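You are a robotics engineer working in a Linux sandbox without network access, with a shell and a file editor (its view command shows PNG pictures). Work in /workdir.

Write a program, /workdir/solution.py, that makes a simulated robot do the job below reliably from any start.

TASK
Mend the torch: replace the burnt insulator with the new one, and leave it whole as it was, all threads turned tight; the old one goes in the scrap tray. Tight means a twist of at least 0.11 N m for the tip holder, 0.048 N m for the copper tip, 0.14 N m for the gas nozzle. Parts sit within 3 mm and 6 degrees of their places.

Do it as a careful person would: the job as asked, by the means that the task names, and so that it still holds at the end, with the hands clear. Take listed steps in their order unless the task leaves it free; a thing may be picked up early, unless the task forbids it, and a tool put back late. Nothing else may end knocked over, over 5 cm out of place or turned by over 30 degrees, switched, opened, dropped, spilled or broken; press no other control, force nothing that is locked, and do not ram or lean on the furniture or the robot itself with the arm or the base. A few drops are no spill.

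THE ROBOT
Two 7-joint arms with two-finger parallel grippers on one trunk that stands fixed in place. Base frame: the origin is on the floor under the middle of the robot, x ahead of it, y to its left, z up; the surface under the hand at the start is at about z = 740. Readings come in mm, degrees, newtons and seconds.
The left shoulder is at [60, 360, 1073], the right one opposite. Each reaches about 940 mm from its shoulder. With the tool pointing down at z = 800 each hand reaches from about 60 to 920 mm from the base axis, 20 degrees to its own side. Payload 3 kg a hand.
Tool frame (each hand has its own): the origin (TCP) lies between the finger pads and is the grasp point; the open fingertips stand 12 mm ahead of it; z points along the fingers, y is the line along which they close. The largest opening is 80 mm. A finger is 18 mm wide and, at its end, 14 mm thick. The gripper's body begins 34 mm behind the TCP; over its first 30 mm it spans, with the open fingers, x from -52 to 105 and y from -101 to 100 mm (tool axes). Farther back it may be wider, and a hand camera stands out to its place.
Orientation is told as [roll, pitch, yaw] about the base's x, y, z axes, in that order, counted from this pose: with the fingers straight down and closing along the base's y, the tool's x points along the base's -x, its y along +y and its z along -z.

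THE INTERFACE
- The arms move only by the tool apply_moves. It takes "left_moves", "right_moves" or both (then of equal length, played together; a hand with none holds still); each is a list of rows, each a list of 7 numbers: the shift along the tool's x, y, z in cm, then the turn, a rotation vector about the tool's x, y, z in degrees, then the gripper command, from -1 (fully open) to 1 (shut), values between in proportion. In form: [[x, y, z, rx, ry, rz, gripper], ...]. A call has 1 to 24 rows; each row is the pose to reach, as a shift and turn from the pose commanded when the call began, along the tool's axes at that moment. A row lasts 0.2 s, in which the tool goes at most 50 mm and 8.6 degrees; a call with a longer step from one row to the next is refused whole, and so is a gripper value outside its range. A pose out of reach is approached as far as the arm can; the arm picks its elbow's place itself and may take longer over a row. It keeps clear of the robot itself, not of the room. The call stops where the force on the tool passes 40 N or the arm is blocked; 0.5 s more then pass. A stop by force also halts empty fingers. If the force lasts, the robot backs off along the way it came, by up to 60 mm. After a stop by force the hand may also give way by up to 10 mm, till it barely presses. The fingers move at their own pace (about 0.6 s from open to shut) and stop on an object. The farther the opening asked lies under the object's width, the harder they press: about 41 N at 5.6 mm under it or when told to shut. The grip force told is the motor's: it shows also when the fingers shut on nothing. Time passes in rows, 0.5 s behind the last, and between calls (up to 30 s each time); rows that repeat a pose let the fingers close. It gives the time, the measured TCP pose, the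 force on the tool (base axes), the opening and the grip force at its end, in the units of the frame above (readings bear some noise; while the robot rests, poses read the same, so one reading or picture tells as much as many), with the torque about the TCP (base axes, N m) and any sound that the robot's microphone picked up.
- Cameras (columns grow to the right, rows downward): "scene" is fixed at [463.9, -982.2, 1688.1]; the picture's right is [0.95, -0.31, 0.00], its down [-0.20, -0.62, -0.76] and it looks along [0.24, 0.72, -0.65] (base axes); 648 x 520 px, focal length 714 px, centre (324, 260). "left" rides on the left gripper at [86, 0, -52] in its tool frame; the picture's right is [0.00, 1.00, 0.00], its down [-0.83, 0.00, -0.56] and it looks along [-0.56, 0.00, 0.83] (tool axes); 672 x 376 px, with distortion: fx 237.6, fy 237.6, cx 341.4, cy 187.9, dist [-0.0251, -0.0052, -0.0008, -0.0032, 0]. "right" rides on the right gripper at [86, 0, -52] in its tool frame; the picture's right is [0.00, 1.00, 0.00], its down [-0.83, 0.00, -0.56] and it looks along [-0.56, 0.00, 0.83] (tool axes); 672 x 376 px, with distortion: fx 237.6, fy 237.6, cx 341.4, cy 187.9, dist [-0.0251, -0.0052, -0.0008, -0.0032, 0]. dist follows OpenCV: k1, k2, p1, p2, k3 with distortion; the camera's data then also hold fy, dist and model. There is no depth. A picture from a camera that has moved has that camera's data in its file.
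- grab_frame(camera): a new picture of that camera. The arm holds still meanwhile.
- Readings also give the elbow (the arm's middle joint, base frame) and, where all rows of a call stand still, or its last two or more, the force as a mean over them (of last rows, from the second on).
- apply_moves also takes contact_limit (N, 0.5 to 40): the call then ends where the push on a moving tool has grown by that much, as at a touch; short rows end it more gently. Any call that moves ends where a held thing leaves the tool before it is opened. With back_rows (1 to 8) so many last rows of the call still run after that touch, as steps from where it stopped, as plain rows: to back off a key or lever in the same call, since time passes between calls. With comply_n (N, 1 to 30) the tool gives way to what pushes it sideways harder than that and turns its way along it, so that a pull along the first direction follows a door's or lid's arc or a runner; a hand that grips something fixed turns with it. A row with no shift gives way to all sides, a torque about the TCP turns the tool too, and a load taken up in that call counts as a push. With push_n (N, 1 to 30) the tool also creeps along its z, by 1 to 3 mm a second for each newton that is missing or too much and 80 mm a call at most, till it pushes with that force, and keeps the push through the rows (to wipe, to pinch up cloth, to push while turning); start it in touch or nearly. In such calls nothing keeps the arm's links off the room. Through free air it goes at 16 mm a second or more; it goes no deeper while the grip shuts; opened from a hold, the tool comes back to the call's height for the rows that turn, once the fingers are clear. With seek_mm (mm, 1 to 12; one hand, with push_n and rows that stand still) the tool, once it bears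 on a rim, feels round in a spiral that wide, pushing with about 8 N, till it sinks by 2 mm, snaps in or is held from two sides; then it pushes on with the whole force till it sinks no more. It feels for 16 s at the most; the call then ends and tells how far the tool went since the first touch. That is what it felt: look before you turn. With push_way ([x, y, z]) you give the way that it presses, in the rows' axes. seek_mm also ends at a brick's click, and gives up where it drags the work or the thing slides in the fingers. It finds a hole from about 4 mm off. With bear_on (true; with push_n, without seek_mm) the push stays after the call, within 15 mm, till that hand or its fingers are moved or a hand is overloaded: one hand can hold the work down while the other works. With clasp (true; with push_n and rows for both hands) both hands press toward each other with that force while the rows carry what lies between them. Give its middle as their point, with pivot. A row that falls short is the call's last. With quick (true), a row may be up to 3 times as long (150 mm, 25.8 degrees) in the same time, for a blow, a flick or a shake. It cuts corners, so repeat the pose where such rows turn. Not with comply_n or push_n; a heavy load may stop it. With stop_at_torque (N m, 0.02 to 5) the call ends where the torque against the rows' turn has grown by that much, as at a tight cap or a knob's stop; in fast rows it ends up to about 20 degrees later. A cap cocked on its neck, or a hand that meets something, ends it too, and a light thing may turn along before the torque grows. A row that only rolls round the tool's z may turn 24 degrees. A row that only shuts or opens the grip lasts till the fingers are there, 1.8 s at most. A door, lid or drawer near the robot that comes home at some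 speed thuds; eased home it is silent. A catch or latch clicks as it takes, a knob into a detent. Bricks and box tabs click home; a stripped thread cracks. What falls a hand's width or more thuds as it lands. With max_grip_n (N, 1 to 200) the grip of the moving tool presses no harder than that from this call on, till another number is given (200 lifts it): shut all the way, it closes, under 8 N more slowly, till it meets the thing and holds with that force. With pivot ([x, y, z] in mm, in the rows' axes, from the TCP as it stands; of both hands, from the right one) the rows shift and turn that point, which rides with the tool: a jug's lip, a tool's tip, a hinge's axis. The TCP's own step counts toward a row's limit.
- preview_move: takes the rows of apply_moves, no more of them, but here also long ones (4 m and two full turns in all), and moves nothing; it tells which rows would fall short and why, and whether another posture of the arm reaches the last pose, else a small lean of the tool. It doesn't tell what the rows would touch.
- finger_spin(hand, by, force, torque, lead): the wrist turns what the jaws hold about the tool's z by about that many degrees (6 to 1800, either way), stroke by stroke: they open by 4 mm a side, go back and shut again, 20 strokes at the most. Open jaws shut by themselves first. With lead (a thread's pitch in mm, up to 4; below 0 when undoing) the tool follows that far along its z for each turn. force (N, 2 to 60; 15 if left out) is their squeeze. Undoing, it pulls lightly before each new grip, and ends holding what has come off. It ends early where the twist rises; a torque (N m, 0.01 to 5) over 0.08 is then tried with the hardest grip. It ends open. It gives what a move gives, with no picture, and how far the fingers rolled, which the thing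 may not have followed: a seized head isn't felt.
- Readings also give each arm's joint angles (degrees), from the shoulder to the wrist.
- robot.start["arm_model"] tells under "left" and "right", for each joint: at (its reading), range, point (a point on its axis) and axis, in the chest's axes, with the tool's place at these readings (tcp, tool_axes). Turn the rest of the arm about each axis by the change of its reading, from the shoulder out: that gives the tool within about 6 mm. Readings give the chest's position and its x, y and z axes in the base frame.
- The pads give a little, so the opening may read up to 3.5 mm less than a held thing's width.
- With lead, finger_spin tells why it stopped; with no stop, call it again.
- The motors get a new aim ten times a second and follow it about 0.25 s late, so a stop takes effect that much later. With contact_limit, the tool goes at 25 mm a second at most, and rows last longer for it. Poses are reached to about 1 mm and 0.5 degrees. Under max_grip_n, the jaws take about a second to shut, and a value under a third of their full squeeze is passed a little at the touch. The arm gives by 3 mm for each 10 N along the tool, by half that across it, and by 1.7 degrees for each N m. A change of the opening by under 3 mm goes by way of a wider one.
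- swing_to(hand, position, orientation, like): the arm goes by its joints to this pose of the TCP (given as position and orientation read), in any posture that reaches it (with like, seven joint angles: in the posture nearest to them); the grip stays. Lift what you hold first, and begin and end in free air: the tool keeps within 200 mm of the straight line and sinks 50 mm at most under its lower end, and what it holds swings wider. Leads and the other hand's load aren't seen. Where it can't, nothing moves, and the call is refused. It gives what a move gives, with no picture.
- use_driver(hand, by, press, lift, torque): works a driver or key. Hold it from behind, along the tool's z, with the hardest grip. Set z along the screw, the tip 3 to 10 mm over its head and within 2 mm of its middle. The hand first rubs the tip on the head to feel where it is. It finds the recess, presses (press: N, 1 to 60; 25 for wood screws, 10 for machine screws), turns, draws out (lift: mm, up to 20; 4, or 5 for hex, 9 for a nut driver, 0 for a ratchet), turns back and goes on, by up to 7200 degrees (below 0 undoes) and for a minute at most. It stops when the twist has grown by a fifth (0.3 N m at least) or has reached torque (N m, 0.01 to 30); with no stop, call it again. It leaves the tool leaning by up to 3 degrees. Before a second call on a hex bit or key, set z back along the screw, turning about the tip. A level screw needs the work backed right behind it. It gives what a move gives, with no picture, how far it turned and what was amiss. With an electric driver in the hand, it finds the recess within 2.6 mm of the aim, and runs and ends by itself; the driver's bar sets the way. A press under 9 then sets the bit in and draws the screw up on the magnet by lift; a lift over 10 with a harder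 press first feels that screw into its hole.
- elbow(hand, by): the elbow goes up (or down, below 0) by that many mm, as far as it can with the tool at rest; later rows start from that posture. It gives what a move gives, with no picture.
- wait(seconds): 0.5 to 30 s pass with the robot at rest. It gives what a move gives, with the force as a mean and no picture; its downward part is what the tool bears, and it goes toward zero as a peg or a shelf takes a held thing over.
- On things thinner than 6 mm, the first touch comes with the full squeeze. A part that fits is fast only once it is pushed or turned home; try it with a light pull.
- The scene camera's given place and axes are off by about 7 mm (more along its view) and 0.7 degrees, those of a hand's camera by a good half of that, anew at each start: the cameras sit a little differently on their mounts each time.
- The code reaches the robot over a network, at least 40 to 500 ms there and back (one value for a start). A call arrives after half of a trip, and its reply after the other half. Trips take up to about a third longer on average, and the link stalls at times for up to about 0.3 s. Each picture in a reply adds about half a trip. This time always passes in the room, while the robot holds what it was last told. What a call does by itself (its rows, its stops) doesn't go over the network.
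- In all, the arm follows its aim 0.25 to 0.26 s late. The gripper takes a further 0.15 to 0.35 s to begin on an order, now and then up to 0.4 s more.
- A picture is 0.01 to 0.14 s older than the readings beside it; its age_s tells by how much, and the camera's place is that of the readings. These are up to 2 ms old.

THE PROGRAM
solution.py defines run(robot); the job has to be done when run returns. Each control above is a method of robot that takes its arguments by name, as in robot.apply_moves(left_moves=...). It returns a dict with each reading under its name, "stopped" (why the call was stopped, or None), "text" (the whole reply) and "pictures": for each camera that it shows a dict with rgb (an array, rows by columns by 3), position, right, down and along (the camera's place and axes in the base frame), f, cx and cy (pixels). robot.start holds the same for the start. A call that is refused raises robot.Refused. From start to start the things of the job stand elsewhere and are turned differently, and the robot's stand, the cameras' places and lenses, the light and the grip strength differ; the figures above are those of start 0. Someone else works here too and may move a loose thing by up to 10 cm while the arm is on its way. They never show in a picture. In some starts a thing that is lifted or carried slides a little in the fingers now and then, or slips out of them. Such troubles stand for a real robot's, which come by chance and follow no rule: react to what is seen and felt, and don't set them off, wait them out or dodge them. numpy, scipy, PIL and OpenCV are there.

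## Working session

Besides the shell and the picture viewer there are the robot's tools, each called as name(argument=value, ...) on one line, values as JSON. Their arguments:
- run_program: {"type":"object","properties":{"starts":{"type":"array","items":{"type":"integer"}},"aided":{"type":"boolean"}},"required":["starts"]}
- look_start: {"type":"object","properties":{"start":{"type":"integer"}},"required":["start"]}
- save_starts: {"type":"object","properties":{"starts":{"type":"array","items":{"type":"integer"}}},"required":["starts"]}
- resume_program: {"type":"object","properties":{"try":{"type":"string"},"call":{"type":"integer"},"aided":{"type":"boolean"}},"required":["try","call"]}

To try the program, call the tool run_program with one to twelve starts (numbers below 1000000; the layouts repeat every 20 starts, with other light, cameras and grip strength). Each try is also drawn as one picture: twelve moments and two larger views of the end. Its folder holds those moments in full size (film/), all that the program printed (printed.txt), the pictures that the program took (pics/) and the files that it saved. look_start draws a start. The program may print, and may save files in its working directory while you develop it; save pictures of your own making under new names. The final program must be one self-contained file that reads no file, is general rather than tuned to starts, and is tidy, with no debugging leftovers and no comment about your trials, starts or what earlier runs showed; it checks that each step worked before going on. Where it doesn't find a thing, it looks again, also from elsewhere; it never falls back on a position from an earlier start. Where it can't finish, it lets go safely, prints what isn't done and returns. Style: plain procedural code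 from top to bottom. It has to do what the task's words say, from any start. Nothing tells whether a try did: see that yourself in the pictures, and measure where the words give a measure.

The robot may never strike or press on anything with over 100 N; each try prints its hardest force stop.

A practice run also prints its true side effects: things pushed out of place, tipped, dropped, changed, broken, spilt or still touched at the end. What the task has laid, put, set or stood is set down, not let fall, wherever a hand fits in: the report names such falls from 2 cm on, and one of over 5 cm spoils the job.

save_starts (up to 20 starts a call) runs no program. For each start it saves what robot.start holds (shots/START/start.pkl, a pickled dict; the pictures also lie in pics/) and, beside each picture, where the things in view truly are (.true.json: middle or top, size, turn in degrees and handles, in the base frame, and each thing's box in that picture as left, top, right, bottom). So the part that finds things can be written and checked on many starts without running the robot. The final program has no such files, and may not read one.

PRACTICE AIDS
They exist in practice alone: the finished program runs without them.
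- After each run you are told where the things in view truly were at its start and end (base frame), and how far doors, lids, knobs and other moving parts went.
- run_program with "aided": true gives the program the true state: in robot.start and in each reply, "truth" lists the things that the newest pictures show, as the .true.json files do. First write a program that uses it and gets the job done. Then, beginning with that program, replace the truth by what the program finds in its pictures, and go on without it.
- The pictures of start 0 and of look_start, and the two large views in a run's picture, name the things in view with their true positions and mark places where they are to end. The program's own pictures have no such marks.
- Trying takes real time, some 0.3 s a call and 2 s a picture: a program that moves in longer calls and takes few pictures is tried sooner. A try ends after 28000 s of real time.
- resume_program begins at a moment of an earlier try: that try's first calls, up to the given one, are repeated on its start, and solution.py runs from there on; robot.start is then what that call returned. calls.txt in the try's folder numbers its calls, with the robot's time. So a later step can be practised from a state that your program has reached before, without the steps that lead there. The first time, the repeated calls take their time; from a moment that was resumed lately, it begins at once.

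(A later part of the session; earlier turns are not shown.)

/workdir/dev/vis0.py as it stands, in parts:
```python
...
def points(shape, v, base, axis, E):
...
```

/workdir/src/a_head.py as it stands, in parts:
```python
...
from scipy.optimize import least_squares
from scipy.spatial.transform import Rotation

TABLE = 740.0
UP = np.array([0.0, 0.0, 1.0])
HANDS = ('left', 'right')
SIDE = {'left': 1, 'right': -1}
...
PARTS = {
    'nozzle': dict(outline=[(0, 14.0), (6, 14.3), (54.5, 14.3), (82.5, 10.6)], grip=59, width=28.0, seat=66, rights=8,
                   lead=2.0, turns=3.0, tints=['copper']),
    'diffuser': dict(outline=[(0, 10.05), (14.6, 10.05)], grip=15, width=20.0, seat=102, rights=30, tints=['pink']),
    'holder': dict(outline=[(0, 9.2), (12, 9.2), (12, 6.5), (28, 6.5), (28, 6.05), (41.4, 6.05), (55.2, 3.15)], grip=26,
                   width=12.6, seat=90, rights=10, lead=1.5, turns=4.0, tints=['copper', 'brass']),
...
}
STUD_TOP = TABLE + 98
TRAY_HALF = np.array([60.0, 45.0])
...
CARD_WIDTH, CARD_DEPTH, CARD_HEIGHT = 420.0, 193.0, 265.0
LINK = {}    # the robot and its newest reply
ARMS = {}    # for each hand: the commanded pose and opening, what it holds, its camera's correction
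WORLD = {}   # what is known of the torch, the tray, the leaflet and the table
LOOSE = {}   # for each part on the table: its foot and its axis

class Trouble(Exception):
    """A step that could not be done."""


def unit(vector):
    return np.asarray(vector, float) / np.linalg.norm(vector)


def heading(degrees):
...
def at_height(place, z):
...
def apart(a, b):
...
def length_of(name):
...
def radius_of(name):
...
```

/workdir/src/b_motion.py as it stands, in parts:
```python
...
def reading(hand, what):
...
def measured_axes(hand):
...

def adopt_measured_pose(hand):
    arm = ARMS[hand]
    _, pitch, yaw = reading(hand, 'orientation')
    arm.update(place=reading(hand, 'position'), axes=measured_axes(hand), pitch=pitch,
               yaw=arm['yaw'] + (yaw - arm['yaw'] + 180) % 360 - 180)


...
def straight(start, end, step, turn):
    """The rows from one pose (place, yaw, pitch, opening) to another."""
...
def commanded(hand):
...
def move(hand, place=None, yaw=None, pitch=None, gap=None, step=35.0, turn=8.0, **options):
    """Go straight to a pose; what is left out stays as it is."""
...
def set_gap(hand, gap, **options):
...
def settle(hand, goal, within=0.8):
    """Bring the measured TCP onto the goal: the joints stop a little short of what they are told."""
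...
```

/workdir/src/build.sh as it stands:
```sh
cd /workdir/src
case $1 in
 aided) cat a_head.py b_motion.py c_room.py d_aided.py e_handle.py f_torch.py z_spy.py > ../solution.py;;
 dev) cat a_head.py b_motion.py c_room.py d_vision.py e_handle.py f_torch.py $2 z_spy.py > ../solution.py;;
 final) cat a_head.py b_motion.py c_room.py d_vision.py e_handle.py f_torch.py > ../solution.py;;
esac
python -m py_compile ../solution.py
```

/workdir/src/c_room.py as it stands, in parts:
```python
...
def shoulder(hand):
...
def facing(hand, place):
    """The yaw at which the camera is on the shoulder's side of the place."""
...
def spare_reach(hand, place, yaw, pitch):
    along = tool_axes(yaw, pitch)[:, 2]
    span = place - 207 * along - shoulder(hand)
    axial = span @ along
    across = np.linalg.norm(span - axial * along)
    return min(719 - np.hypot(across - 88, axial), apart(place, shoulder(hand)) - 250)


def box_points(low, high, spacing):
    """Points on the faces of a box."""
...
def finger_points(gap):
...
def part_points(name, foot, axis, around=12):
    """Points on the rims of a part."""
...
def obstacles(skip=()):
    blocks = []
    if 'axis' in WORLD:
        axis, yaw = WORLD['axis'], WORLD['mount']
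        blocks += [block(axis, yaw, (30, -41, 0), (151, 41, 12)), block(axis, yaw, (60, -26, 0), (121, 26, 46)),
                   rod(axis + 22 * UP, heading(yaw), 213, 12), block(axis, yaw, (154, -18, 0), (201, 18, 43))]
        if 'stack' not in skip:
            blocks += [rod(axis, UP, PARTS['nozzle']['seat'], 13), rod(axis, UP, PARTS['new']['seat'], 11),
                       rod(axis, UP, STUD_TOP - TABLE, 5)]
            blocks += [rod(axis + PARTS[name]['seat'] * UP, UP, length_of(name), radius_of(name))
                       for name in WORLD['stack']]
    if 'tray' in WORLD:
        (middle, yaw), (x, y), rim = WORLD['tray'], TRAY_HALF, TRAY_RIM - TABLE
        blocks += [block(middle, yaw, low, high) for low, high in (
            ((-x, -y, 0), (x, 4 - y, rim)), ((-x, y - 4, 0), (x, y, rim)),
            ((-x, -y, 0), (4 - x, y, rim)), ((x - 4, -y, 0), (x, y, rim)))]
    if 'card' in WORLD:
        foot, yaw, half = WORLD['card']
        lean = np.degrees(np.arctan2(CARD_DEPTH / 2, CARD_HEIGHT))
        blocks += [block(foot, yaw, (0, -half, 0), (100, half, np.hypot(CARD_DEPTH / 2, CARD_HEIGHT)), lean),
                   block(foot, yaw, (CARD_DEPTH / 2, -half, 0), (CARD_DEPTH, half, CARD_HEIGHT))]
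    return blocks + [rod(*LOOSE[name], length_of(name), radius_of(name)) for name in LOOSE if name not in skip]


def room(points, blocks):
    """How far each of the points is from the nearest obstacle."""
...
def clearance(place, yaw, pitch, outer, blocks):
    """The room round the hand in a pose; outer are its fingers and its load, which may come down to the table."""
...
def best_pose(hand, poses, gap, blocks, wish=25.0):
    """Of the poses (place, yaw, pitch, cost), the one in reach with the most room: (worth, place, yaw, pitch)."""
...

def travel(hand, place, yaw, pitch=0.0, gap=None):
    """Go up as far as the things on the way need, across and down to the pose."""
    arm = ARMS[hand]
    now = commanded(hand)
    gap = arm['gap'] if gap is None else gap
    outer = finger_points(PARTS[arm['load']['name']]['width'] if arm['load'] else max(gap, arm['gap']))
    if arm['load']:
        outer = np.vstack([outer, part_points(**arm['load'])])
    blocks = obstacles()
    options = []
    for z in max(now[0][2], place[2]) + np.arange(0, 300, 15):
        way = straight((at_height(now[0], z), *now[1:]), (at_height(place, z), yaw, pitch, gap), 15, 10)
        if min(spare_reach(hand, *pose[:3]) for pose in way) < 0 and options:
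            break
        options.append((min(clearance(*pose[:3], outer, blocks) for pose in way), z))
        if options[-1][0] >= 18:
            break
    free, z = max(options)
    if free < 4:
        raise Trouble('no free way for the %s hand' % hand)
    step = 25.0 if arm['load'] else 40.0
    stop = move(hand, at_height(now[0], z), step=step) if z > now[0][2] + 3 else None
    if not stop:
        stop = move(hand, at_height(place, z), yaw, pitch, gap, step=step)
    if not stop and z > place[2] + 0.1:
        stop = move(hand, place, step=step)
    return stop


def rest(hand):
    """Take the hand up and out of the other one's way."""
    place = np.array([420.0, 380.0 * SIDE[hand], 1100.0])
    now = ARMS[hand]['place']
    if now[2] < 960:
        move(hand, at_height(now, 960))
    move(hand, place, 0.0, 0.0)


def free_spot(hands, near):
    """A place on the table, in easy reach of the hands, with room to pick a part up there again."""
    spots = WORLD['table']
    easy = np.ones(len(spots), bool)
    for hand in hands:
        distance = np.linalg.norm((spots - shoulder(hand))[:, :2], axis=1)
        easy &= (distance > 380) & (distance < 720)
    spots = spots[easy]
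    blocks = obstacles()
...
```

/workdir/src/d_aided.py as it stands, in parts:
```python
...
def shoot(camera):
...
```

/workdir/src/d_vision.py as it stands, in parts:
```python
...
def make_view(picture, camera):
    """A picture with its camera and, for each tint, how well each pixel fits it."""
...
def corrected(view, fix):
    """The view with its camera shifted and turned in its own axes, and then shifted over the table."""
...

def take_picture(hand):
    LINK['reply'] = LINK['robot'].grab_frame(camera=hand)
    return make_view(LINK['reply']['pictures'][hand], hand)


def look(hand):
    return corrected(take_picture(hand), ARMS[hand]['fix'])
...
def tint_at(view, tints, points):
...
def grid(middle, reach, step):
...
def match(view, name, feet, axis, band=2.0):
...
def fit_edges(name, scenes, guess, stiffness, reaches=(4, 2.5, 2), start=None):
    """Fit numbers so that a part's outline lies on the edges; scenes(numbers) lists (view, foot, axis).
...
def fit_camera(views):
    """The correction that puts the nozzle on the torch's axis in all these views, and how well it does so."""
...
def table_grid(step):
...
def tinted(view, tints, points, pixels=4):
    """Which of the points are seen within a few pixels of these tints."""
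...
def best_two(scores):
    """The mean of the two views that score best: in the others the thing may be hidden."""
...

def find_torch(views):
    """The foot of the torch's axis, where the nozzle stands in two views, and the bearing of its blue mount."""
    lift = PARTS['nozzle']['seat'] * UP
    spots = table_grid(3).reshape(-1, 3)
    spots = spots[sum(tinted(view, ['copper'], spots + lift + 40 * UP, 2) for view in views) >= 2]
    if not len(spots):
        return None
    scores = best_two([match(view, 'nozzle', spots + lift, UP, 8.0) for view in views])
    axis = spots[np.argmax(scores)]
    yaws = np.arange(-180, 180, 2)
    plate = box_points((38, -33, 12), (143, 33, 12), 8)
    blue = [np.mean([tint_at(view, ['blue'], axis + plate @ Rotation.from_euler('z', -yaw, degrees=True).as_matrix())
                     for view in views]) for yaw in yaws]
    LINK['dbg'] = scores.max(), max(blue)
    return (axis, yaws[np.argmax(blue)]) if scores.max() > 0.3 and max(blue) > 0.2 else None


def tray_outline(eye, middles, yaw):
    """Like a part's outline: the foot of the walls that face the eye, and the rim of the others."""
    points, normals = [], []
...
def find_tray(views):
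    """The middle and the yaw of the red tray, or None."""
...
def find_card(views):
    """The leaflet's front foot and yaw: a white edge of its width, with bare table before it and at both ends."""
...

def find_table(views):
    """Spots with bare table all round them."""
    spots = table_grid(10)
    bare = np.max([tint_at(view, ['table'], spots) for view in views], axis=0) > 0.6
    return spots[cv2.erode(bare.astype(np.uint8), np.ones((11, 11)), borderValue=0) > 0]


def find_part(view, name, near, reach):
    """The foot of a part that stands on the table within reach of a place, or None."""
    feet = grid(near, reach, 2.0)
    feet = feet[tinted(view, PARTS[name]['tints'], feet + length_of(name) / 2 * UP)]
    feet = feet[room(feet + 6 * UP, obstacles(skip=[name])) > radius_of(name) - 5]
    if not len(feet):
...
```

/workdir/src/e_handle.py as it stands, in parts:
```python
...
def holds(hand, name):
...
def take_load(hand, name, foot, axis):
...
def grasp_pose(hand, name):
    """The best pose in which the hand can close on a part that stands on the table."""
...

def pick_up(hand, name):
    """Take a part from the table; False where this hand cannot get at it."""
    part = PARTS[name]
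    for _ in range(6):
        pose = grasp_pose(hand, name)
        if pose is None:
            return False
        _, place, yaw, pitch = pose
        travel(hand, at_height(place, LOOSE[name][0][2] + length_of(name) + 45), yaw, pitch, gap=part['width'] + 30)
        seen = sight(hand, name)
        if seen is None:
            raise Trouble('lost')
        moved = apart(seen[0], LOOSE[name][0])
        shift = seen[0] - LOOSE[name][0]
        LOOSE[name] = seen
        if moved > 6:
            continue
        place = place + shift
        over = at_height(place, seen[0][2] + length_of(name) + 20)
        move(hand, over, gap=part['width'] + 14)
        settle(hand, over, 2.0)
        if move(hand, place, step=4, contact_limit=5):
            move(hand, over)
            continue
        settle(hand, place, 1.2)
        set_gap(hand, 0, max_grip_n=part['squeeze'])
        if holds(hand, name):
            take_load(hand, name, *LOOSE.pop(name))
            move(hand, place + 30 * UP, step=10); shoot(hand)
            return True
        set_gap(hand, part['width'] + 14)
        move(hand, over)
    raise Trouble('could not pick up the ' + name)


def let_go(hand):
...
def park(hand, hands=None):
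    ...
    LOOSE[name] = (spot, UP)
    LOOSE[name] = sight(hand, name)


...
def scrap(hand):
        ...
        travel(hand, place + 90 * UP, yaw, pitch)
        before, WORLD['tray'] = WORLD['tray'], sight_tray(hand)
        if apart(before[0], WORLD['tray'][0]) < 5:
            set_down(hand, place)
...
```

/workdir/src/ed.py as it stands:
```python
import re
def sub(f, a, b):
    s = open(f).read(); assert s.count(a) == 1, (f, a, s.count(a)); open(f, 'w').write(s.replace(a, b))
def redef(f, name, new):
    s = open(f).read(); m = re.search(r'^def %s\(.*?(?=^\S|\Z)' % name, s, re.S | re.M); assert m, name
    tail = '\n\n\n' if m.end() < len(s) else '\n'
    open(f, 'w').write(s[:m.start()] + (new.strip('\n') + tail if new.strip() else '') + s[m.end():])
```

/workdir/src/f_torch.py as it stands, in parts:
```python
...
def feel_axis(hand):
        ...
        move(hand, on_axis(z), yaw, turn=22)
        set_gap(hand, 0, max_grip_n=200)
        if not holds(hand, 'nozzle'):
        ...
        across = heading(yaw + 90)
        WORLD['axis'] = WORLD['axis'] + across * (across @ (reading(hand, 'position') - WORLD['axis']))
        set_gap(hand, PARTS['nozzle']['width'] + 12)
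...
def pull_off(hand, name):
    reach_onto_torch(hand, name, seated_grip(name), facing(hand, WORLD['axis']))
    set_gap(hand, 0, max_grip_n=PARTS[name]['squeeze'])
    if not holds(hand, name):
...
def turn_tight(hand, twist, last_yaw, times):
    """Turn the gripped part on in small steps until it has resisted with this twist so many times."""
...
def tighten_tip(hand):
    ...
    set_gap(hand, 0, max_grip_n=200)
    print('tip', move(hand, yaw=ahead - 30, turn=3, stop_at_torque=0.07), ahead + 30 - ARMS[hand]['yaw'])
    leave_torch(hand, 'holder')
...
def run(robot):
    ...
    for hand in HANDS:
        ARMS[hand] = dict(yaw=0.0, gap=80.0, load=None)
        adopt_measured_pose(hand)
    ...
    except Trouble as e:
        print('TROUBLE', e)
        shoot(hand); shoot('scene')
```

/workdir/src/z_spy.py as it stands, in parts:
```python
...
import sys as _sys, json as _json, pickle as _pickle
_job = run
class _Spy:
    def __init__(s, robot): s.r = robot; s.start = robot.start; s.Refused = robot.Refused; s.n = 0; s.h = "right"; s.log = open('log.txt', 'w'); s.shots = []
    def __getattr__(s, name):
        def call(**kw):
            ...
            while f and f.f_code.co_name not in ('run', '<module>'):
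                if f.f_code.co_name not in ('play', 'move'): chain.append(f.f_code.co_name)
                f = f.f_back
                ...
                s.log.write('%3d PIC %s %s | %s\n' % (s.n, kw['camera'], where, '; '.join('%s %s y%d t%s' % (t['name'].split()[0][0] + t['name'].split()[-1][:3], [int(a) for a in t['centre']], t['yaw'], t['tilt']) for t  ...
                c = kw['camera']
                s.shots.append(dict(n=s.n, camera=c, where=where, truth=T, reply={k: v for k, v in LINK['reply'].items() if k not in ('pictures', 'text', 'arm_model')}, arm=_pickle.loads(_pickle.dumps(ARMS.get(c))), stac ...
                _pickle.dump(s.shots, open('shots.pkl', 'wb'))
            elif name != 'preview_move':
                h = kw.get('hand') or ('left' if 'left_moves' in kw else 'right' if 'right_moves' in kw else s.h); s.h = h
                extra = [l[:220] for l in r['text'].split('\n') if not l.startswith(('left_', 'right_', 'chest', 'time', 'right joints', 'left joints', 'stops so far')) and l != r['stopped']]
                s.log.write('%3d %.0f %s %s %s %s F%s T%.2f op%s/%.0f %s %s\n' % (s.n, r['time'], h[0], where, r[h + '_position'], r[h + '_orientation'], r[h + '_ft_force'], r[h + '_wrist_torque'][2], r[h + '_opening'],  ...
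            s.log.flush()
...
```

```bash
cd /workdir/src; python - <<'E'
from ed import *
sub('a_head.py','''class Trouble(Exception):
    """A step that could not be done."""
''','''class Trouble(Exception):
    """A step that could not be done."""


class Slipped(Trouble):
    """The part in the hand has left the fingers."""
''')
sub('a_head.py',"STUD_TOP =","CARRY_GRIP, HARD_GRIP = 30, 200\nSTUD_TOP =")
sub('b_motion.py',"""        adopt_measured_pose(hand)
    return stop
""","""        adopt_measured_pose(hand)
    if arm['load'] and gap == 0 and ('left the tool' in reply['text'] or reading(hand, 'opening') < 5):
        raise Slipped('the %s slipped from the fingers' % arm['load']['name'])
    return stop
""")
sub('c_room.py',"return min(719 - np.hypot(across - 88, axial), apart(place, shoulder(hand)) - 250)","return min(719 - np.hypot(across - 88, axial), apart(place, shoulder(hand)) - 250, SIDE[hand] * place[1] + 230)")
redef('c_room.py','travel','''
def travel(hand, place, yaw, pitch=0.0, gap=None):
    """Go up as far as the things on the way need, across, and down to the pose."""
    arm = ARMS[hand]
    now = commanded(hand)
    gap = arm['gap'] if gap is None else gap
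    outer = finger_points(PARTS[arm['load']['name']]['width'] if arm['load'] else max(gap, arm['gap']))
    if arm['load']:
        outer = np.vstack([outer, part_points(**arm['load'])])
    blocks, options = obstacles(), []
    for z in min(now[0][2], place[2]) + np.arange(0, 400, 15):
        first, last = (at_height(end, max(z, end[2])) for end in (now[0], place))
        way = straight((first, *now[1:]), (last, yaw, pitch, gap), 15, 10)
        if options and min(spare_reach(hand, *pose[:3]) for pose in way) < 0:
            break
        options.append((min(clearance(*pose[:3], outer, blocks) for pose in way), first, last))
        if options[-1][0] >= 18:
            break
    free, first, last = max(options, key=lambda option: option[0])
    if free < 4:
        raise Trouble('there is no free way for the %s hand' % hand)
    step = 25.0 if arm['load'] else 40.0
    stop = move(hand, first, step=step) if first[2] > now[0][2] + 3 else None
    stop = stop or move(hand, last, yaw, pitch, gap, step=step)
    if last[2] > place[2]:
        stop = stop or move(hand, place, step=step)
    if stop and np.linalg.norm(reading(hand, 'position') - place) > 10:
        raise Trouble('the %s hand did not get through: %s' % (hand, stop))
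''')
redef('c_room.py','rest','''
def rest(hand):
    """Take the hand up and out of the other one's way."""
    travel(hand, np.array([400.0, 480.0 * SIDE[hand], 1100.0]), 0.0, gap=60.0)
''')
sub('c_room.py',"easy &= (distance > 380) & (distance < 720)","easy &= (distance > 380) & (distance < 720) & (SIDE[hand] * spots[:, 1] > -130)")
sub('c_room.py',"        foot, yaw, half = WORLD['card']\n","        (foot, yaw), half = WORLD['card'], CARD_WIDTH / 2 + 10\n")
sub('c_room.py',"if 'card' in WORLD:","if WORLD.get('card'):")
sub('c_room.py',"if 'tray' in WORLD:","if WORLD.get('tray'):")
redef('d_vision.py','find_part','''
def find_part(views, name, near, reach):
    """The foot and the axis of a part within reach of a place on the table, or None."""
    feet = grid(at_height(near, TABLE), reach, 2.0)
    feet = feet[np.any([tinted(view, PARTS[name]['tints'], feet + length_of(name) / 2 * UP) for view in views], axis=0)]
    feet = feet[room(feet + 6 * UP, obstacles(skip=[name])) > radius_of(name) - 5]
    feet = feet[on_table(feet)]
    if not len(feet):
        return None
    scores = np.array([match(view, name, feet, UP) for view in views])
    best = np.argmax(best_two(scores))
    foot, clear = feet[best], [view for view, score in zip(views, scores[:, best]) if score > 0.5]
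    print('   find', name, foot[:2], scores[:, best].round(2).tolist())
    if best_two(scores)[best] < 0.55:
        return None
    shift, _ = fit_edges(name, lambda shift: [(view, foot + (*shift, 0), UP) for view in clear], np.zeros(2), 0.3)
    return foot + (*shift, 0), UP
''')
redef('d_vision.py','find_table','''
def find_table(views):
    """The spots with bare table all round them, and the outline of the table's top."""
    spots = table_grid(10)
    bare = (np.max([tint_at(view, ['table'], spots) for view in views], axis=0) > 0.6).astype(np.uint8)
    inner = spots[cv2.erode(bare, np.ones((11, 11)), borderValue=0) > 0]
    return inner, ConvexHull(inner[:, :2]).equations


def on_table(points):
    return (points[:, :2] @ WORLD['edges'][:, :2].T + WORLD['edges'][:, 2]).max(1) < 45
''')
sub('a_head.py',"from scipy.spatial.transform","from scipy.spatial import ConvexHull\nfrom scipy.spatial.transform")
s=open('d_vision.py').read()
s+='''

# ---------------------------------------------------------------- looking about

def other(hand):
    return HANDS[1 - HANDS.index(hand)]


def overview():
    """Look over the table with both hands until the torch and the leaflet are found."""
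    views = []
    for x, y, z, yaw, pitch in ((430, 220, 1100, 0, -20), (400, 340, 1170, -25, -25), (560, 380, 1150, -60, -15)):
        for hand in HANDS:
            move(hand, np.array([x, y * SIDE[hand], z], float), yaw * SIDE[hand], pitch, 80.0)
        views += [take_picture(hand) for hand in HANDS]
        torch, WORLD['card'] = find_torch(views), find_card(views)
        print('overview', torch, WORLD['card'], LINK['dbg'])
        if torch and WORLD['card']:
            break
    if not torch:
        raise Trouble('the torch is not to be seen')
    WORLD['axis'], WORLD['mount'] = torch
    return views


def calibrate(hand):
    """Look at the nozzle from four sides and correct the hand's camera by it; gives the pictures."""
    axis, views = WORLD['axis'], []
    ahead = facing(hand, axis)
    for lift in (0, 20):
        for turn, height, back in ((-90, 185, 25), (-30, 215, 0), (30, 180, 50), (90, 185, 25)):
            yaw = ahead + turn
            place = axis + (height + lift) * UP - back * heading(yaw)
            pose = best_pose(hand, [(place - short * heading(ahead), yaw, 0.0, 0.05 * short)
                                    for short in range(0, 200, 15)], 80.0, obstacles(), wish=18)
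            if pose:
                travel(hand, *pose[1:], gap=80.0)
                views.append(take_picture(hand))
        ARMS[hand]['fix'], share = fit_camera(views)
        print('calibrate', hand, ARMS[hand]['fix'].round(2).tolist(), share)
        if share > 0.7:
            return views
    raise Trouble('the nozzle is not seen well enough')


def shift_axis(shift):
    """Move the torch's axis, and with it all that the cameras tell."""
    WORLD['axis'] = WORLD['axis'] + (*shift[:2], 0)
    for hand in HANDS:
        ARMS[hand]['fix'][6:] += shift[:2]


def look_round(hand, near):
    """Pictures of a place from several sides, each taken only when it is asked for."""
    ahead = facing(hand, near)
    for turn, back, height in ((0, 90, 230), (70, 40, 230), (-70, 40, 230), (0, 200, 340), (-40, 130, 300), (40, 130, 300)):
        yaw = ahead + turn
        place = at_height(near, TABLE + height) - back * heading(yaw)
        pose = best_pose(hand, [(place - short * heading(ahead), yaw, 0.0, 0.05 * short) for short in range(0, 400, 20)],
                         80.0, obstacles())
        if pose:
            travel(hand, *pose[1:], gap=None if ARMS[hand]['load'] else 80.0)
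            yield look(hand)


def sight(hand, name, views=None):
    """Find a loose part where it is expected, or else from elsewhere, and note where it is."""
    near = LOOSE[name][0] if name in LOOSE else WORLD['axis']
    found = find_part(views or [look(hand)], name, near, 130 if name in LOOSE else 450)
    elsewhere = look_round(hand, near)
    while not found and (view := next(elsewhere, None)):
        found = find_part([view], name, near, 450)
    if not found:
        raise Trouble('the %s is not to be seen' % name)
    LOOSE[name] = found


def sight_tray(hand, views=None):
    found = find_tray(views or [look(hand)])
    elsewhere = look_round(hand, WORLD['tray'][0] if 'tray' in WORLD else WORLD['axis'])
    while not found and (view := next(elsewhere, None)):
        found = find_tray([view])
    if not found:
        raise Trouble('the scrap tray is not to be seen')
    print('tray', found, LINK['dbg'])
    WORLD['tray'] = found


def survey():
    """Find all the things of the job; gives the hand that is to work on the torch."""
    views = overview()
    hand = 'left' if WORLD['axis'][1] > 25 else 'right'
    rest(hand)
    views += calibrate(other(hand))
    rest(other(hand))
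    views += calibrate(hand)
    shift_axis(-ARMS[hand]['fix'][6:])
    views = [corrected(view, ARMS[view['camera']]['fix']) for view in views]
    WORLD['mount'] = find_mount(views, WORLD['axis'])
    WORLD['card'] = find_card(views) or WORLD['card']
    WORLD['table'], WORLD['edges'] = find_table(views)
    sight_tray(hand, views)
    sight(hand, 'new', views)
    print('survey', WORLD['axis'], WORLD['mount'], WORLD['card'], LOOSE)
    return hand


def sight_load(hand):
    look(hand)
'''
open('d_vision.py','w').write(s)
redef('d_vision.py','find_torch','''
def find_torch(views):
    """The foot of the torch's axis, where the nozzle stands in two views, and the bearing of its mount."""
    lift = PARTS['nozzle']['seat'] * UP
    spots = table_grid(3).reshape(-1, 3)
    spots = spots[sum(tinted(view, ['copper'], spots + lift + 40 * UP, 2) for view in views) >= 2]
    scores = best_two([match(view, 'nozzle', spots + lift, UP, 8.0) for view in views])
    if not len(spots) or scores.max() < 0.45:
        return None
    axis = spots[np.argmax(scores)]
    return axis, find_mount(views, axis)


def find_mount(views, axis):
    """The bearing in which the blue plate lies from the torch's axis."""
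    plate, yaws = box_points((34, -39, 8), (147, 39, 8), 6), np.arange(-180, 180)
    places = axis + np.einsum('kij,nj->kni', Rotation.from_euler('z', yaws, degrees=True).as_matrix(), plate)
    return yaws[np.argmax(sum(tint_at(view, ['blue'], places).mean(1) for view in views))]
''')
redef('e_handle.py','other','')
redef('e_handle.py','pick_up','''
def pick_up(hand, name):
    """Take a part from the table; False where this hand cannot get at it."""
    part = PARTS[name]
    for _ in range(6):
        pose = grasp_pose(hand, name)
        if pose is None:
            return False
        _, place, yaw, pitch = pose
        before, _ = LOOSE[name]
        travel(hand, at_height(place, before[2] + length_of(name) + 45), yaw, pitch, gap=part['width'] + 30)
        sight(hand, name)
        shift = LOOSE[name][0] - before
        if np.linalg.norm(shift) > 4:
            print('MOVED', name, shift)
            continue
        place = place + shift
        over = at_height(place, before[2] + length_of(name) + 20)
        if apart(ARMS[hand]['place'], over) > 10:
            travel(hand, over + 25 * UP, yaw, pitch)
        move(hand, over, gap=part['width'] + 14)
        settle(hand, over, 2.0)
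        if move(hand, place, step=4, contact_limit=5):
            move(hand, over)
            continue
        settle(hand, place, 1.2)
        set_gap(hand, 0, max_grip_n=CARRY_GRIP)
        if holds(hand, name):
            take_load(hand, name, *LOOSE.pop(name))
            move(hand, place + 30 * UP, step=10); sight_load(hand)
            return True
        set_gap(hand, part['width'] + 14)
        move(hand, over)
    raise Trouble('the %s could not be picked up' % name)
''')
sub('e_handle.py',"    LOOSE[name] = sight(hand, name)\n","    sight(hand, name)\n")
sub('e_handle.py',"""        before, WORLD['tray'] = WORLD['tray'], sight_tray(hand)
        if apart(before[0], WORLD['tray'][0]) < 5:""","""        before, _ = WORLD['tray']
        sight_tray(hand)
        if apart(before, WORLD['tray'][0]) < 5 and apart(ARMS[hand]['place'], place) < 5:""")
for f in ('e_handle.py','f_torch.py'):
    s=open(f).read().replace('shoot(hand)','look(hand)').replace("max_grip_n=200","max_grip_n=HARD_GRIP").replace("PARTS[name]['squeeze']","CARRY_GRIP").replace("; shoot('scene')",""); open(f,'w').write(s)
sub('f_torch.py',"        WORLD['axis'] = WORLD['axis'] + across * (across @ (reading(hand, 'position') - WORLD['axis']))","        shift_axis(across * (across @ (reading(hand, 'position') - WORLD['axis'])))")
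sub('f_torch.py',"dict(yaw=0.0, gap=80.0, load=None)","dict(yaw=0.0, gap=80.0, load=None, fix=np.zeros(8))")
sub('f_torch.py',"""    print('tip', move(hand, yaw=ahead - 30, turn=3, stop_at_torque=0.07), ahead + 30 - ARMS[hand]['yaw'])""","""    print('tip tight', turn_tight(hand, 0.07, ahead - 30, 3), ahead + 30 - ARMS[hand]['yaw'])""")
sub('f_torch.py',"""        print('TROUBLE', e)
        look(hand)""","""        print('TROUBLE', e)
        for hand in HANDS: take_picture(hand)
        robot.grab_frame(camera='scene')""")
s=open('z_spy.py').read()
s=s.replace("reply={k: v for k, v in LINK['reply'].items() if k not in ('pictures', 'text', 'arm_model')}","reply={k: v for k, v in r.items() if k not in ('pictures', 'text', 'arm_model', 'truth')}, world=_pickle.loads(_pickle.dumps((WORLD, LOOSE)))")
s=s.replace("if f.f_code.co_name not in ('play', 'move')","if f.f_code.co_name not in ('play', 'move', 'take_picture', 'look')")
s=s.replace("""                c = kw['camera']
""","""                c = kw['camera']
                load = ARMS.get(c, {}).get('load'); t = load and {t['name']: t for t in T}.get(_NAMES[load['name']])
                if t:
                    R = measured_axes(c); d = R.T @ (t['centre'] - np.array(r[c + '_position'])) - load['foot'] - load['axis'] * {'holder': 14, 'nozzle': 41.5, 'diffuser': 7.5}.get(load['name'], 6)
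                    lean = t['tilt'] - np.degrees(np.arccos(min(1, (R @ load['axis'])[2])))
                    if np.linalg.norm(d) > 2.2 or abs(lean) > 2.5: print('SLID', load['name'], d, round(lean), 'pic', s.n)
""").replace("_job = run\n","_job = run\n_NAMES = {'nozzle': 'gas nozzle', 'diffuser': 'gas diffuser', 'holder': 'tip holder', 'burnt': 'burnt insulator', 'new': 'new insulator'}\n")
open('z_spy.py','w').write(s)
E
bash build.sh dev && echo ok
```

```text
ok
```

run_program(starts=[3], aided=true)

```text
start 3: the program crashed; ended at 111 s after 41 calls; force stops 0; side effects: tn nozzle is still touched; picture: runs/022_start3/film.png
truly, at the start (base frame, mm): new insulator middle [864.0, 39.0, 746.0], turned 17.0 degrees; gas nozzle middle [810.0, -100.0, 847.0], turned -90.0 degrees; scrap top [702.0, -58.0, 744.0], turned -94.0 degrees
truly, at the end (base frame, mm): new insulator middle [864.0, 39.0, 746.0], turned 17.0 degrees; gas diffuser middle [810.0, -100.0, 849.0], turned -90.0 degrees; tip holder middle [810.0, -100.0, 844.0], turned -90.0 degrees; copper tip middle [810.0, -100.0, 870.0], turned -90.0 degrees; gas nozzle middle [811.0, -101.0, 948.0], turned -86.0 degrees; burnt insulator middle [810.0, -100.0, 824.0], turned -90.0 degrees; scrap top [702.0, -58.0, 744.0], turned -94.0 degrees; scrap tray middle [702.0, -58.0, 755.0], turned -94.0 degrees; leaflet middle [1088.0, -159.0, 873.0], turned -95.0 degrees
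overview (array([817., -97., 740.]), np.int64(-93)) (array([ 997.7, -144.7,  740. ]), np.float64(-4.5)) 0.848184
calibrate left [-0.4, -0.79, -10.33, 0.21, 0.44, -0.5, 7.91, 2.75] 0.9122137404580153
calibrate right [1.52, -4.16, 0.1, 0.36, -0.16, 0.19, 7.5, 2.85] 0.9389312977099237
tray (array([702., -59., 740.]), 87.0) 0.9713384
   find new [863.5  38.2] [0.4000000059604645, 0.6800000071525574, 0.2199999988079071, 0.550000011920929, 0.3799999952316284, 0.38999998569488525, 0.9599999785423279, 0.8899999856948853, 0.7599999904632568, 0.6600000262260437]
survey [809.5 -99.8 740. ] -90 (array([ 993.3, -150.4,  740. ]), np.float64(-4.5)) {'new': (array([864.2,  38.5, 740. ]), array([0., 0., 1.]))}
axis [ 809.9 -100.4  740. ]
nozzle off after 1080.0
Traceback (most recent call last):
  File "solution.py", line 1185, in run
    _job(spy)
    ~~~~^^^^^
  File "solution.py", line 1129, in run
    unscrew(hand, 'nozzle'); sight_load(hand); park(hand)
                             ~~~~~~~~~~^^^^^^
  File "solution.py", line 757, in sight_load
    look(hand)
    ~~~~^^^^^^
  File "solution.py", line 379, in look
    return corrected(take_picture(hand), ARMS[hand]['fix'])
                     ~~~~~~~~~~~~^^^^^^
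  File "solution.py", line 374, in take_picture
    LINK['reply'] = LINK['robot'].grab_frame(camera=hand)
                    ~~~~~~~~~~~~~~~~~~~~~~~~^^^^^^^^^^^^^
  File "solution.py", line 1168, in call
    R = measured_axes(c); d = R.T @ (t['centre'] - np.array(r[c + '_position'])) - load['foot'] - load['axis'] * {'holder': 14, 'nozzle': 41.5, 'diffuser': 7.5}.get(load['name'], 6)
                                                            ~^^^^^^^^^^^^^^^^^
KeyError: 'right_position'
```

```bash
cd /workdir/src; python - <<'E'
from ed import *
redef('d_vision.py','take_picture','''
def take_picture(hand):
    return make_view(LINK['robot'].grab_frame(camera=hand)['pictures'][hand], hand)
''')
sub('d_vision.py',"scores[:, best].round(2).tolist())","(scores[:, best] * 100).astype(int))")
s=open('z_spy.py').read()
s=s.replace("np.array(r[c + '_position'])","reading(c, 'position')").replace("for k, v in r.items() if k not in","for k, v in LINK['reply'].items() if k not in")
open('z_spy.py','w').write(s)
E
bash build.sh dev && echo ok
```

```text
ok
```

run_program(starts=[3,4,5,7,10,11], aided=true)

```text
start 3: the program ran to its end; ended at 606 s after 320 calls; force stops 0; side effects: none; picture: runs/023_start3/film.png
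truly, at the start (base frame, mm): new insulator middle [864.0, 39.0, 746.0], turned 17.0 degrees; gas nozzle middle [810.0, -100.0, 847.0], turned -90.0 degrees; scrap top [702.0, -58.0, 744.0], turned -94.0 degrees
truly, at the end (base frame, mm): new insulator middle [809.0, -100.0, 824.0], turned 125.0 degrees; tip holder middle [810.0, -100.0, 844.0], turned 79.0 degrees; copper tip middle [810.0, -100.0, 870.0], turned 79.0 degrees; gas nozzle middle [810.0, -100.0, 847.0], turned -78.0 degrees; burnt insulator middle [703.0, -58.0, 750.0], turned -109.0 degrees; scrap top [702.0, -58.0, 744.0], turned -94.0 degrees
overview (array([817., -97., 740.]), np.int64(-93)) (array([ 997.7, -144.7,  740. ]), np.float64(-4.5)) 0.84996766
calibrate left [-0.19, -0.42, -10.34, 0.11, 0.53, -0.54, 8.13, 3.1] 0.9141221374045801
calibrate right [1.89, -4.93, 0.14, 0.52, 0.02, 0.01, 7.48, 3.1] 0.9637404580152672
tray (array([703., -58., 740.]), 86.0) 0.9823088
   find new [865.5  37.9] [66 65 15 68 67 72 87 95 68 39]
survey [ 809.5 -100.1  740. ] -90 (array([ 992.8, -156.4,  740. ]), np.float64(-4.5)) {'new': (array([866.4,  37.7, 740. ]), array([0., 0., 1.]))}
axis [ 810.  -100.2  740. ]
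nozzle off after 1080.0
   find nozzle [ 630. -250.] [69]
   find diffuser [520. -70.] [95]
holder off after 1620.0
SLID holder [-0.3 -0.4 -1.2] 4 pic 86
SLID holder [ 0.6 -0.2 -0.8] 4 pic 89
   find holder [592. 120.] [95]
tray (array([701., -58., 740.]), 86.0) 0.8100582
   find new [866.4  37.7] [90]
SLID new [-2.3 -0.9 -0.1] 0 pic 122
   find new [462.  58.] [87]
   find new [460.9  57.2] [95]
new foot at 817.9 for 818.0
   find holder [591.2 119.6] [94]
holder foot at 835.9 for 836.0
holder turned 1490.8038584780998
holder tight True 20.0
tip tight True 15.0
   find diffuser [520.1 -69.8] [95]
diffuser foot at 869.5 for 842.0
diffuser after seek 842.0
   find nozzle [ 629.5 -250.5] [69]
   find nozzle [ 632. -248.] [69]
   find nozzle [ 630.6 -248.6] [70]
nozzle foot at 811.6 for 812.0
nozzle turned 1064.2038584780996
nozzle tight True
DONE

start 4: the program ran to its end; ended at 557 s after 312 calls; force stops 0; side effects: none; picture: runs/023_start4/film.png
truly, at the start (base frame, mm): new insulator middle [794.0, -89.0, 746.0], turned 56.0 degrees; copper tip middle [710.0, -50.0, 870.0], turned -90.0 degrees; gas nozzle middle [710.0, -50.0, 847.0], turned -90.0 degrees; scrap top [739.0, 54.0, 744.0], turned 112.0 degrees; scrap tray middle [739.0, 54.0, 755.0], turned 112.0 degrees
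truly, at the end (base frame, mm): new insulator middle [710.0, -49.0, 824.0], turned 60.0 degrees; copper tip middle [710.0, -50.0, 870.0], turned 70.0 degrees; gas nozzle middle [710.0, -50.0, 847.0], turned -80.0 degrees; burnt insulator middle [738.0, 52.0, 750.0], turned -94.0 degrees; scrap top [739.0, 54.0, 744.0], turned 112.0 degrees
overview (array([700., -52., 740.]), np.int64(-88)) (array([ 875.8, -164.4,  740. ]), np.float64(3.0)) 0.87489474
calibrate left [2.98, -0.28, 5.04, 0.31, 0.04, -0.03, -9.21, -1.54] 0.9351145038167938
calibrate right [0.45, -2.0, 3.47, 0.8, 0.18, -0.43, -9.33, -0.89] 0.9446564885496184
tray (array([739.,  52., 740.]), 111.0) 0.980905
   find new [795.3 -89.1] [36 39 55 64 78 89 49 58 89 60]
survey [709.3 -51.1 740. ] -90 (array([ 879.8, -164.2,  740. ]), np.float64(3.0)) {'new': (array([794.6, -89.2, 740. ]), array([0., 0., 1.]))}
axis [710.  -50.1 740. ]
nozzle off after 1080.0
   find nozzle [560.   2.] [70]
   find diffuser [ 530. -152.] [95]
holder off after 1620.0
   find holder [ 560. -300.] [93]
tray (array([737.,  53., 740.]), 112.0) 0.9942608
   find new [ 814.6 -155.2] [96]
MOVED new [ 19.8 -65.8   0. ]
   find new [ 820.4 -179.1] [96]
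MOVED new [  6.1 -23.6   0. ]
   find new [ 820.4 -178.6] [95]
new foot at 830.2 for 818.0
new after seek 818.6
   find holder [ 559.9 -299.2] [90]
holder foot at 836.3 for 836.0
holder turned 1439.3916956446212
holder tight True 35.0
tip tight True 17.5
   find diffuser [ 529.8 -151.2] [95]
SLID diffuser [ 0.8 -0.9  3. ] 0 pic 251
diffuser foot at 859.8 for 842.0
diffuser after seek 844.5
SLID diffuser [ 0.2 -1.3  3. ] -1 pic 255
   find nozzle [559.6   1.8] [70]
nozzle foot at 814.0 for 812.0
SLID nozzle [ 0.3 -0.2  2.5] 0 pic 277
nozzle turned 1067.4916956446214
nozzle tight True
DONE

start 5: the program ran to its end; ended at 590 s after 290 calls; force stops 0; side effects: none; picture: runs/023_start5/film.png
truly, at the start (base frame, mm): new insulator middle [832.0, -80.0, 746.0], turned 92.0 degrees; gas nozzle middle [760.0, 0.0, 847.0], turned -90.0 degrees; scrap top [647.0, 103.0, 744.0], turned -24.0 degrees; scrap tray middle [647.0, 103.0, 755.0], turned -24.0 degrees
truly, at the end (base frame, mm): new insulator middle [760.0, 0.0, 824.0], turned -47.0 degrees; copper tip middle [760.0, 0.0, 870.0], turned 63.0 degrees; gas nozzle middle [760.0, 0.0, 847.0], turned -84.0 degrees; burnt insulator middle [650.0, 103.0, 750.0], turned -74.0 degrees; scrap top [647.0, 103.0, 744.0], turned -24.0 degrees
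overview (array([754.,  -4., 740.]), np.int64(-88)) (array([952.7,  89.1, 740. ]), np.float64(-1.5)) 0.7747857
calibrate left [1.22, -2.68, -3.97, 0.32, -0.56, 0.33, -6.31, -3.69] 0.9389312977099237
calibrate right [-0.89, -1.71, -4.7, 0.77, -0.44, -0.35, -6.45, -4.34] 0.9675572519083969
tray (array([650., 103., 740.]), 156.0) 0.93580365
   find new [834.5 -77.7] [40 40 30 -5 55 89 14 44 87 60]
survey [760.5   0.3 740. ] -90 (array([954.,  90., 740.]), np.float64(0.0)) {'new': (array([833. , -77.5, 740. ]), array([0., 0., 1.]))}
axis [759.9   0.  740. ]
nozzle off after 1080.0
   find nozzle [580. -70.] [68]
   find diffuser [ 600. -230.] [94]
holder off after 1620.0
   find holder [450.  20.] [94]
tray (array([648., 103., 740.]), 157.0) 0.9099028
   find new [833.  -79.5] [96]
   find new [ 460. -170.] [95]
   find new [ 459.4 -170. ] [95]
new foot at 818.3 for 818.0
   find holder [450.9  20.5] [95]
holder foot at 836.0 for 836.0
holder turned 1448.322584193888
holder tight True 42.5
tip tight True 7.5
   find diffuser [ 599.6 -230.4] [95]
diffuser foot at 858.5 for 842.0
diffuser after seek 841.6
   find nozzle [580.4 -69.7] [69]
nozzle foot at 811.9 for 812.0
nozzle turned 1072.0225841938877
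nozzle tight True
DONE

start 7: the program ran to its end; ended at 560 s after 301 calls; force stops 0; side effects: none; picture: runs/023_start7/film.png
truly, at the start (base frame, mm): new insulator middle [794.0, 43.0, 746.0], turned -142.0 degrees; gas nozzle middle [710.0, 50.0, 847.0], turned -90.0 degrees; scrap top [662.0, 165.0, 744.0], turned -118.0 degrees; scrap tray middle [662.0, 165.0, 755.0], turned -118.0 degrees
truly, at the end (base frame, mm): copper tip middle [710.0, 50.0, 870.0], turned -104.0 degrees; gas nozzle middle [710.0, 50.0, 847.0], turned 75.0 degrees; burnt insulator middle [662.0, 165.0, 750.0], turned -88.0 degrees; scrap top [662.0, 165.0, 744.0], turned -118.0 degrees
overview (array([700.,  50., 740.]), np.int64(-86)) (array([923.6,  47.8, 740. ]), np.float64(-1.5)) 0.8757503
calibrate right [-3.93, -3.79, 0.75, 0.54, -0.03, -0.11, -9.69, -0.7] 0.8874045801526718
calibrate left [-5.07, -0.85, 3.14, 0.17, -0.52, 0.2, -9.99, -0.15] 0.9484732824427481
tray (array([663., 164., 740.]), 62.0) 0.99406224
   find new [796.   42.1] [61 82 87 11 53 31 56 86 21 54]
survey [710.   50.1 740. ] -90 (array([927.3,  35.7, 740. ]), np.float64(-1.5)) {'new': (array([794.2,  43.3, 740. ]), array([0., 0., 1.]))}
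axis [710.   49.9 740. ]
nozzle off after 1260.0
   find nozzle [532.  10.] [66]
   find diffuser [460. 150.] [94]
holder off after 1440.0
   find holder [772. 330.] [96]
tray (array([663., 164., 740.]), 62.0) 0.8230128
   find new [794.2  43.3] [96]
   find new [520. 280.] [95]
   find new [520.3 280.1] [96]
new foot at 817.9 for 818.0
   find holder [771.3 330.6] [95]
holder foot at 836.3 for 836.0
holder turned 1450.691509110829
holder tight True 37.5
tip tight True 12.5
   find diffuser [459.9 150.6] [94]
diffuser foot at 854.0 for 842.0
diffuser after seek 841.7
   find nozzle [530.8  10.6] [64]
nozzle foot at 812.6 for 812.0
nozzle turned 1071.691509110829
nozzle tight True
DONE

start 10: the program ran to its end; ended at 541 s after 271 calls; force stops 0; side effects: none; picture: runs/023_start10/film.png
truly, at the start (base frame, mm): new insulator middle [554.0, -133.0, 746.0], turned 167.0 degrees; gas nozzle middle [660.0, -50.0, 847.0], turned -90.0 degrees; scrap top [700.0, 24.0, 744.0], turned -6.0 degrees
truly, at the end (base frame, mm): new insulator middle [661.0, -50.0, 824.0], turned 178.0 degrees; copper tip middle [660.0, -50.0, 870.0], turned 62.0 degrees; gas nozzle middle [660.0, -50.0, 847.0], turned -78.0 degrees
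overview (array([655., -49., 740.]), np.int64(-89)) (array([827.4,  -4.7, 740. ]), np.float64(3.0)) 0.79056233
calibrate left [-1.68, -0.78, -6.61, 0.94, -0.32, 0.16, -4.53, 1.47] 0.8893129770992366
calibrate right [0.46, -0.28, 1.22, 0.37, 0.17, 0.03, -5.11, 2.08] 0.9293893129770993
tray (array([699.,  22., 740.]), 173.0) 0.9484488
   find new [ 554.1 -137.1] [35 30 47 87 61 15 89 23 22 27]
survey [660.1 -51.1 740. ] -90 (array([839.7, -10.1, 740. ]), np.float64(3.0)) {'new': (array([ 554.7, -134.5,  740. ]), array([0., 0., 1.]))}
axis [660. -50. 740.]
nozzle off after 1080.0
   find nozzle [500.  20.] [69]
   find diffuser [ 410. -110.] [94]
holder off after 1620.0
   find holder [ 490. -262.] [94]
tray (array([700.,  26., 740.]), 172.0) 0.8949734
   find new [ 552.7 -132.5] [96]
new foot at 818.0 for 818.0
   find holder [ 490.2 -262. ] [93]
holder foot at 836.4 for 836.0
holder turned 1451.5263889411972
holder tight True 45.0
tip tight True 7.5
   find diffuser [ 409.7 -109.9] [95]
diffuser foot at 841.8 for 842.0
   find nozzle [500.5  20.2] [70]
nozzle foot at 811.7 for 812.0
nozzle turned 1070.5263889411972
nozzle tight True
DONE

start 11: the program ran to its end; ended at 542 s after 264 calls; force stops 0; side effects: none; picture: runs/023_start11/film.png
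truly, at the start (base frame, mm): new insulator middle [669.0, -184.0, 746.0], turned 126.0 degrees; gas nozzle middle [760.0, -50.0, 847.0], turned -90.0 degrees; scrap top [733.0, 47.0, 744.0], turned 87.0 degrees
truly, at the end (base frame, mm): new insulator middle [760.0, -50.0, 824.0], turned 132.0 degrees; copper tip middle [760.0, -50.0, 870.0], turned 58.0 degrees; gas nozzle middle [760.0, -50.0, 847.0], turned -78.0 degrees; burnt insulator middle [733.0, 46.0, 750.0], turned -138.0 degrees; scrap top [733.0, 47.0, 744.0], turned 87.0 degrees
overview (array([754., -49., 740.]), np.int64(-92)) (array([ 846., -174.,  740.]), np.float64(0.0)) 0.85850406
calibrate left [-2.66, -0.26, 6.39, 0.52, 0.06, -0.16, -5.59, 0.31] 0.9122137404580153
calibrate right [3.94, 1.72, 1.37, 1.03, 0.54, -0.31, -5.17, 0.57] 0.851145038167939
tray (array([733.,  46., 740.]), 87.0) 0.9143387
   find new [ 669.2 -183.6] [60 27 35 53 94  0 31 88 -5 28]
survey [759.2 -49.6 740. ] -90 (array([ 858., -180.,  740.]), np.float64(0.0)) {'new': (array([ 669.7, -182.6,  740. ]), array([0., 0., 1.]))}
axis [759.9 -49.9 740. ]
nozzle off after 1080.0
   find nozzle [560. -70.] [70]
   find diffuser [550.  90.] [95]
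holder off after 1620.0
   find holder [ 540. -240.] [96]
tray (array([732.,  48., 740.]), 87.0) 0.99747646
   find new [ 667.7 -184.6] [97]
new foot at 818.2 for 818.0
   find holder [ 540.1 -240.2] [94]
holder foot at 836.0 for 836.0
holder turned 1453.3967419168687
holder tight True 7.5
tip tight True 7.5
   find diffuser [549.9  89.6] [95]
diffuser foot at 867.0 for 842.0
diffuser after seek 841.9
   find nozzle [559.1 -70.5] [69]
   find nozzle [582. -98.] [69]
   find nozzle [580.7 -99.3] [69]
nozzle foot at 811.9 for 812.0
nozzle turned 1064.2967419168685
nozzle tight True
DONE
```

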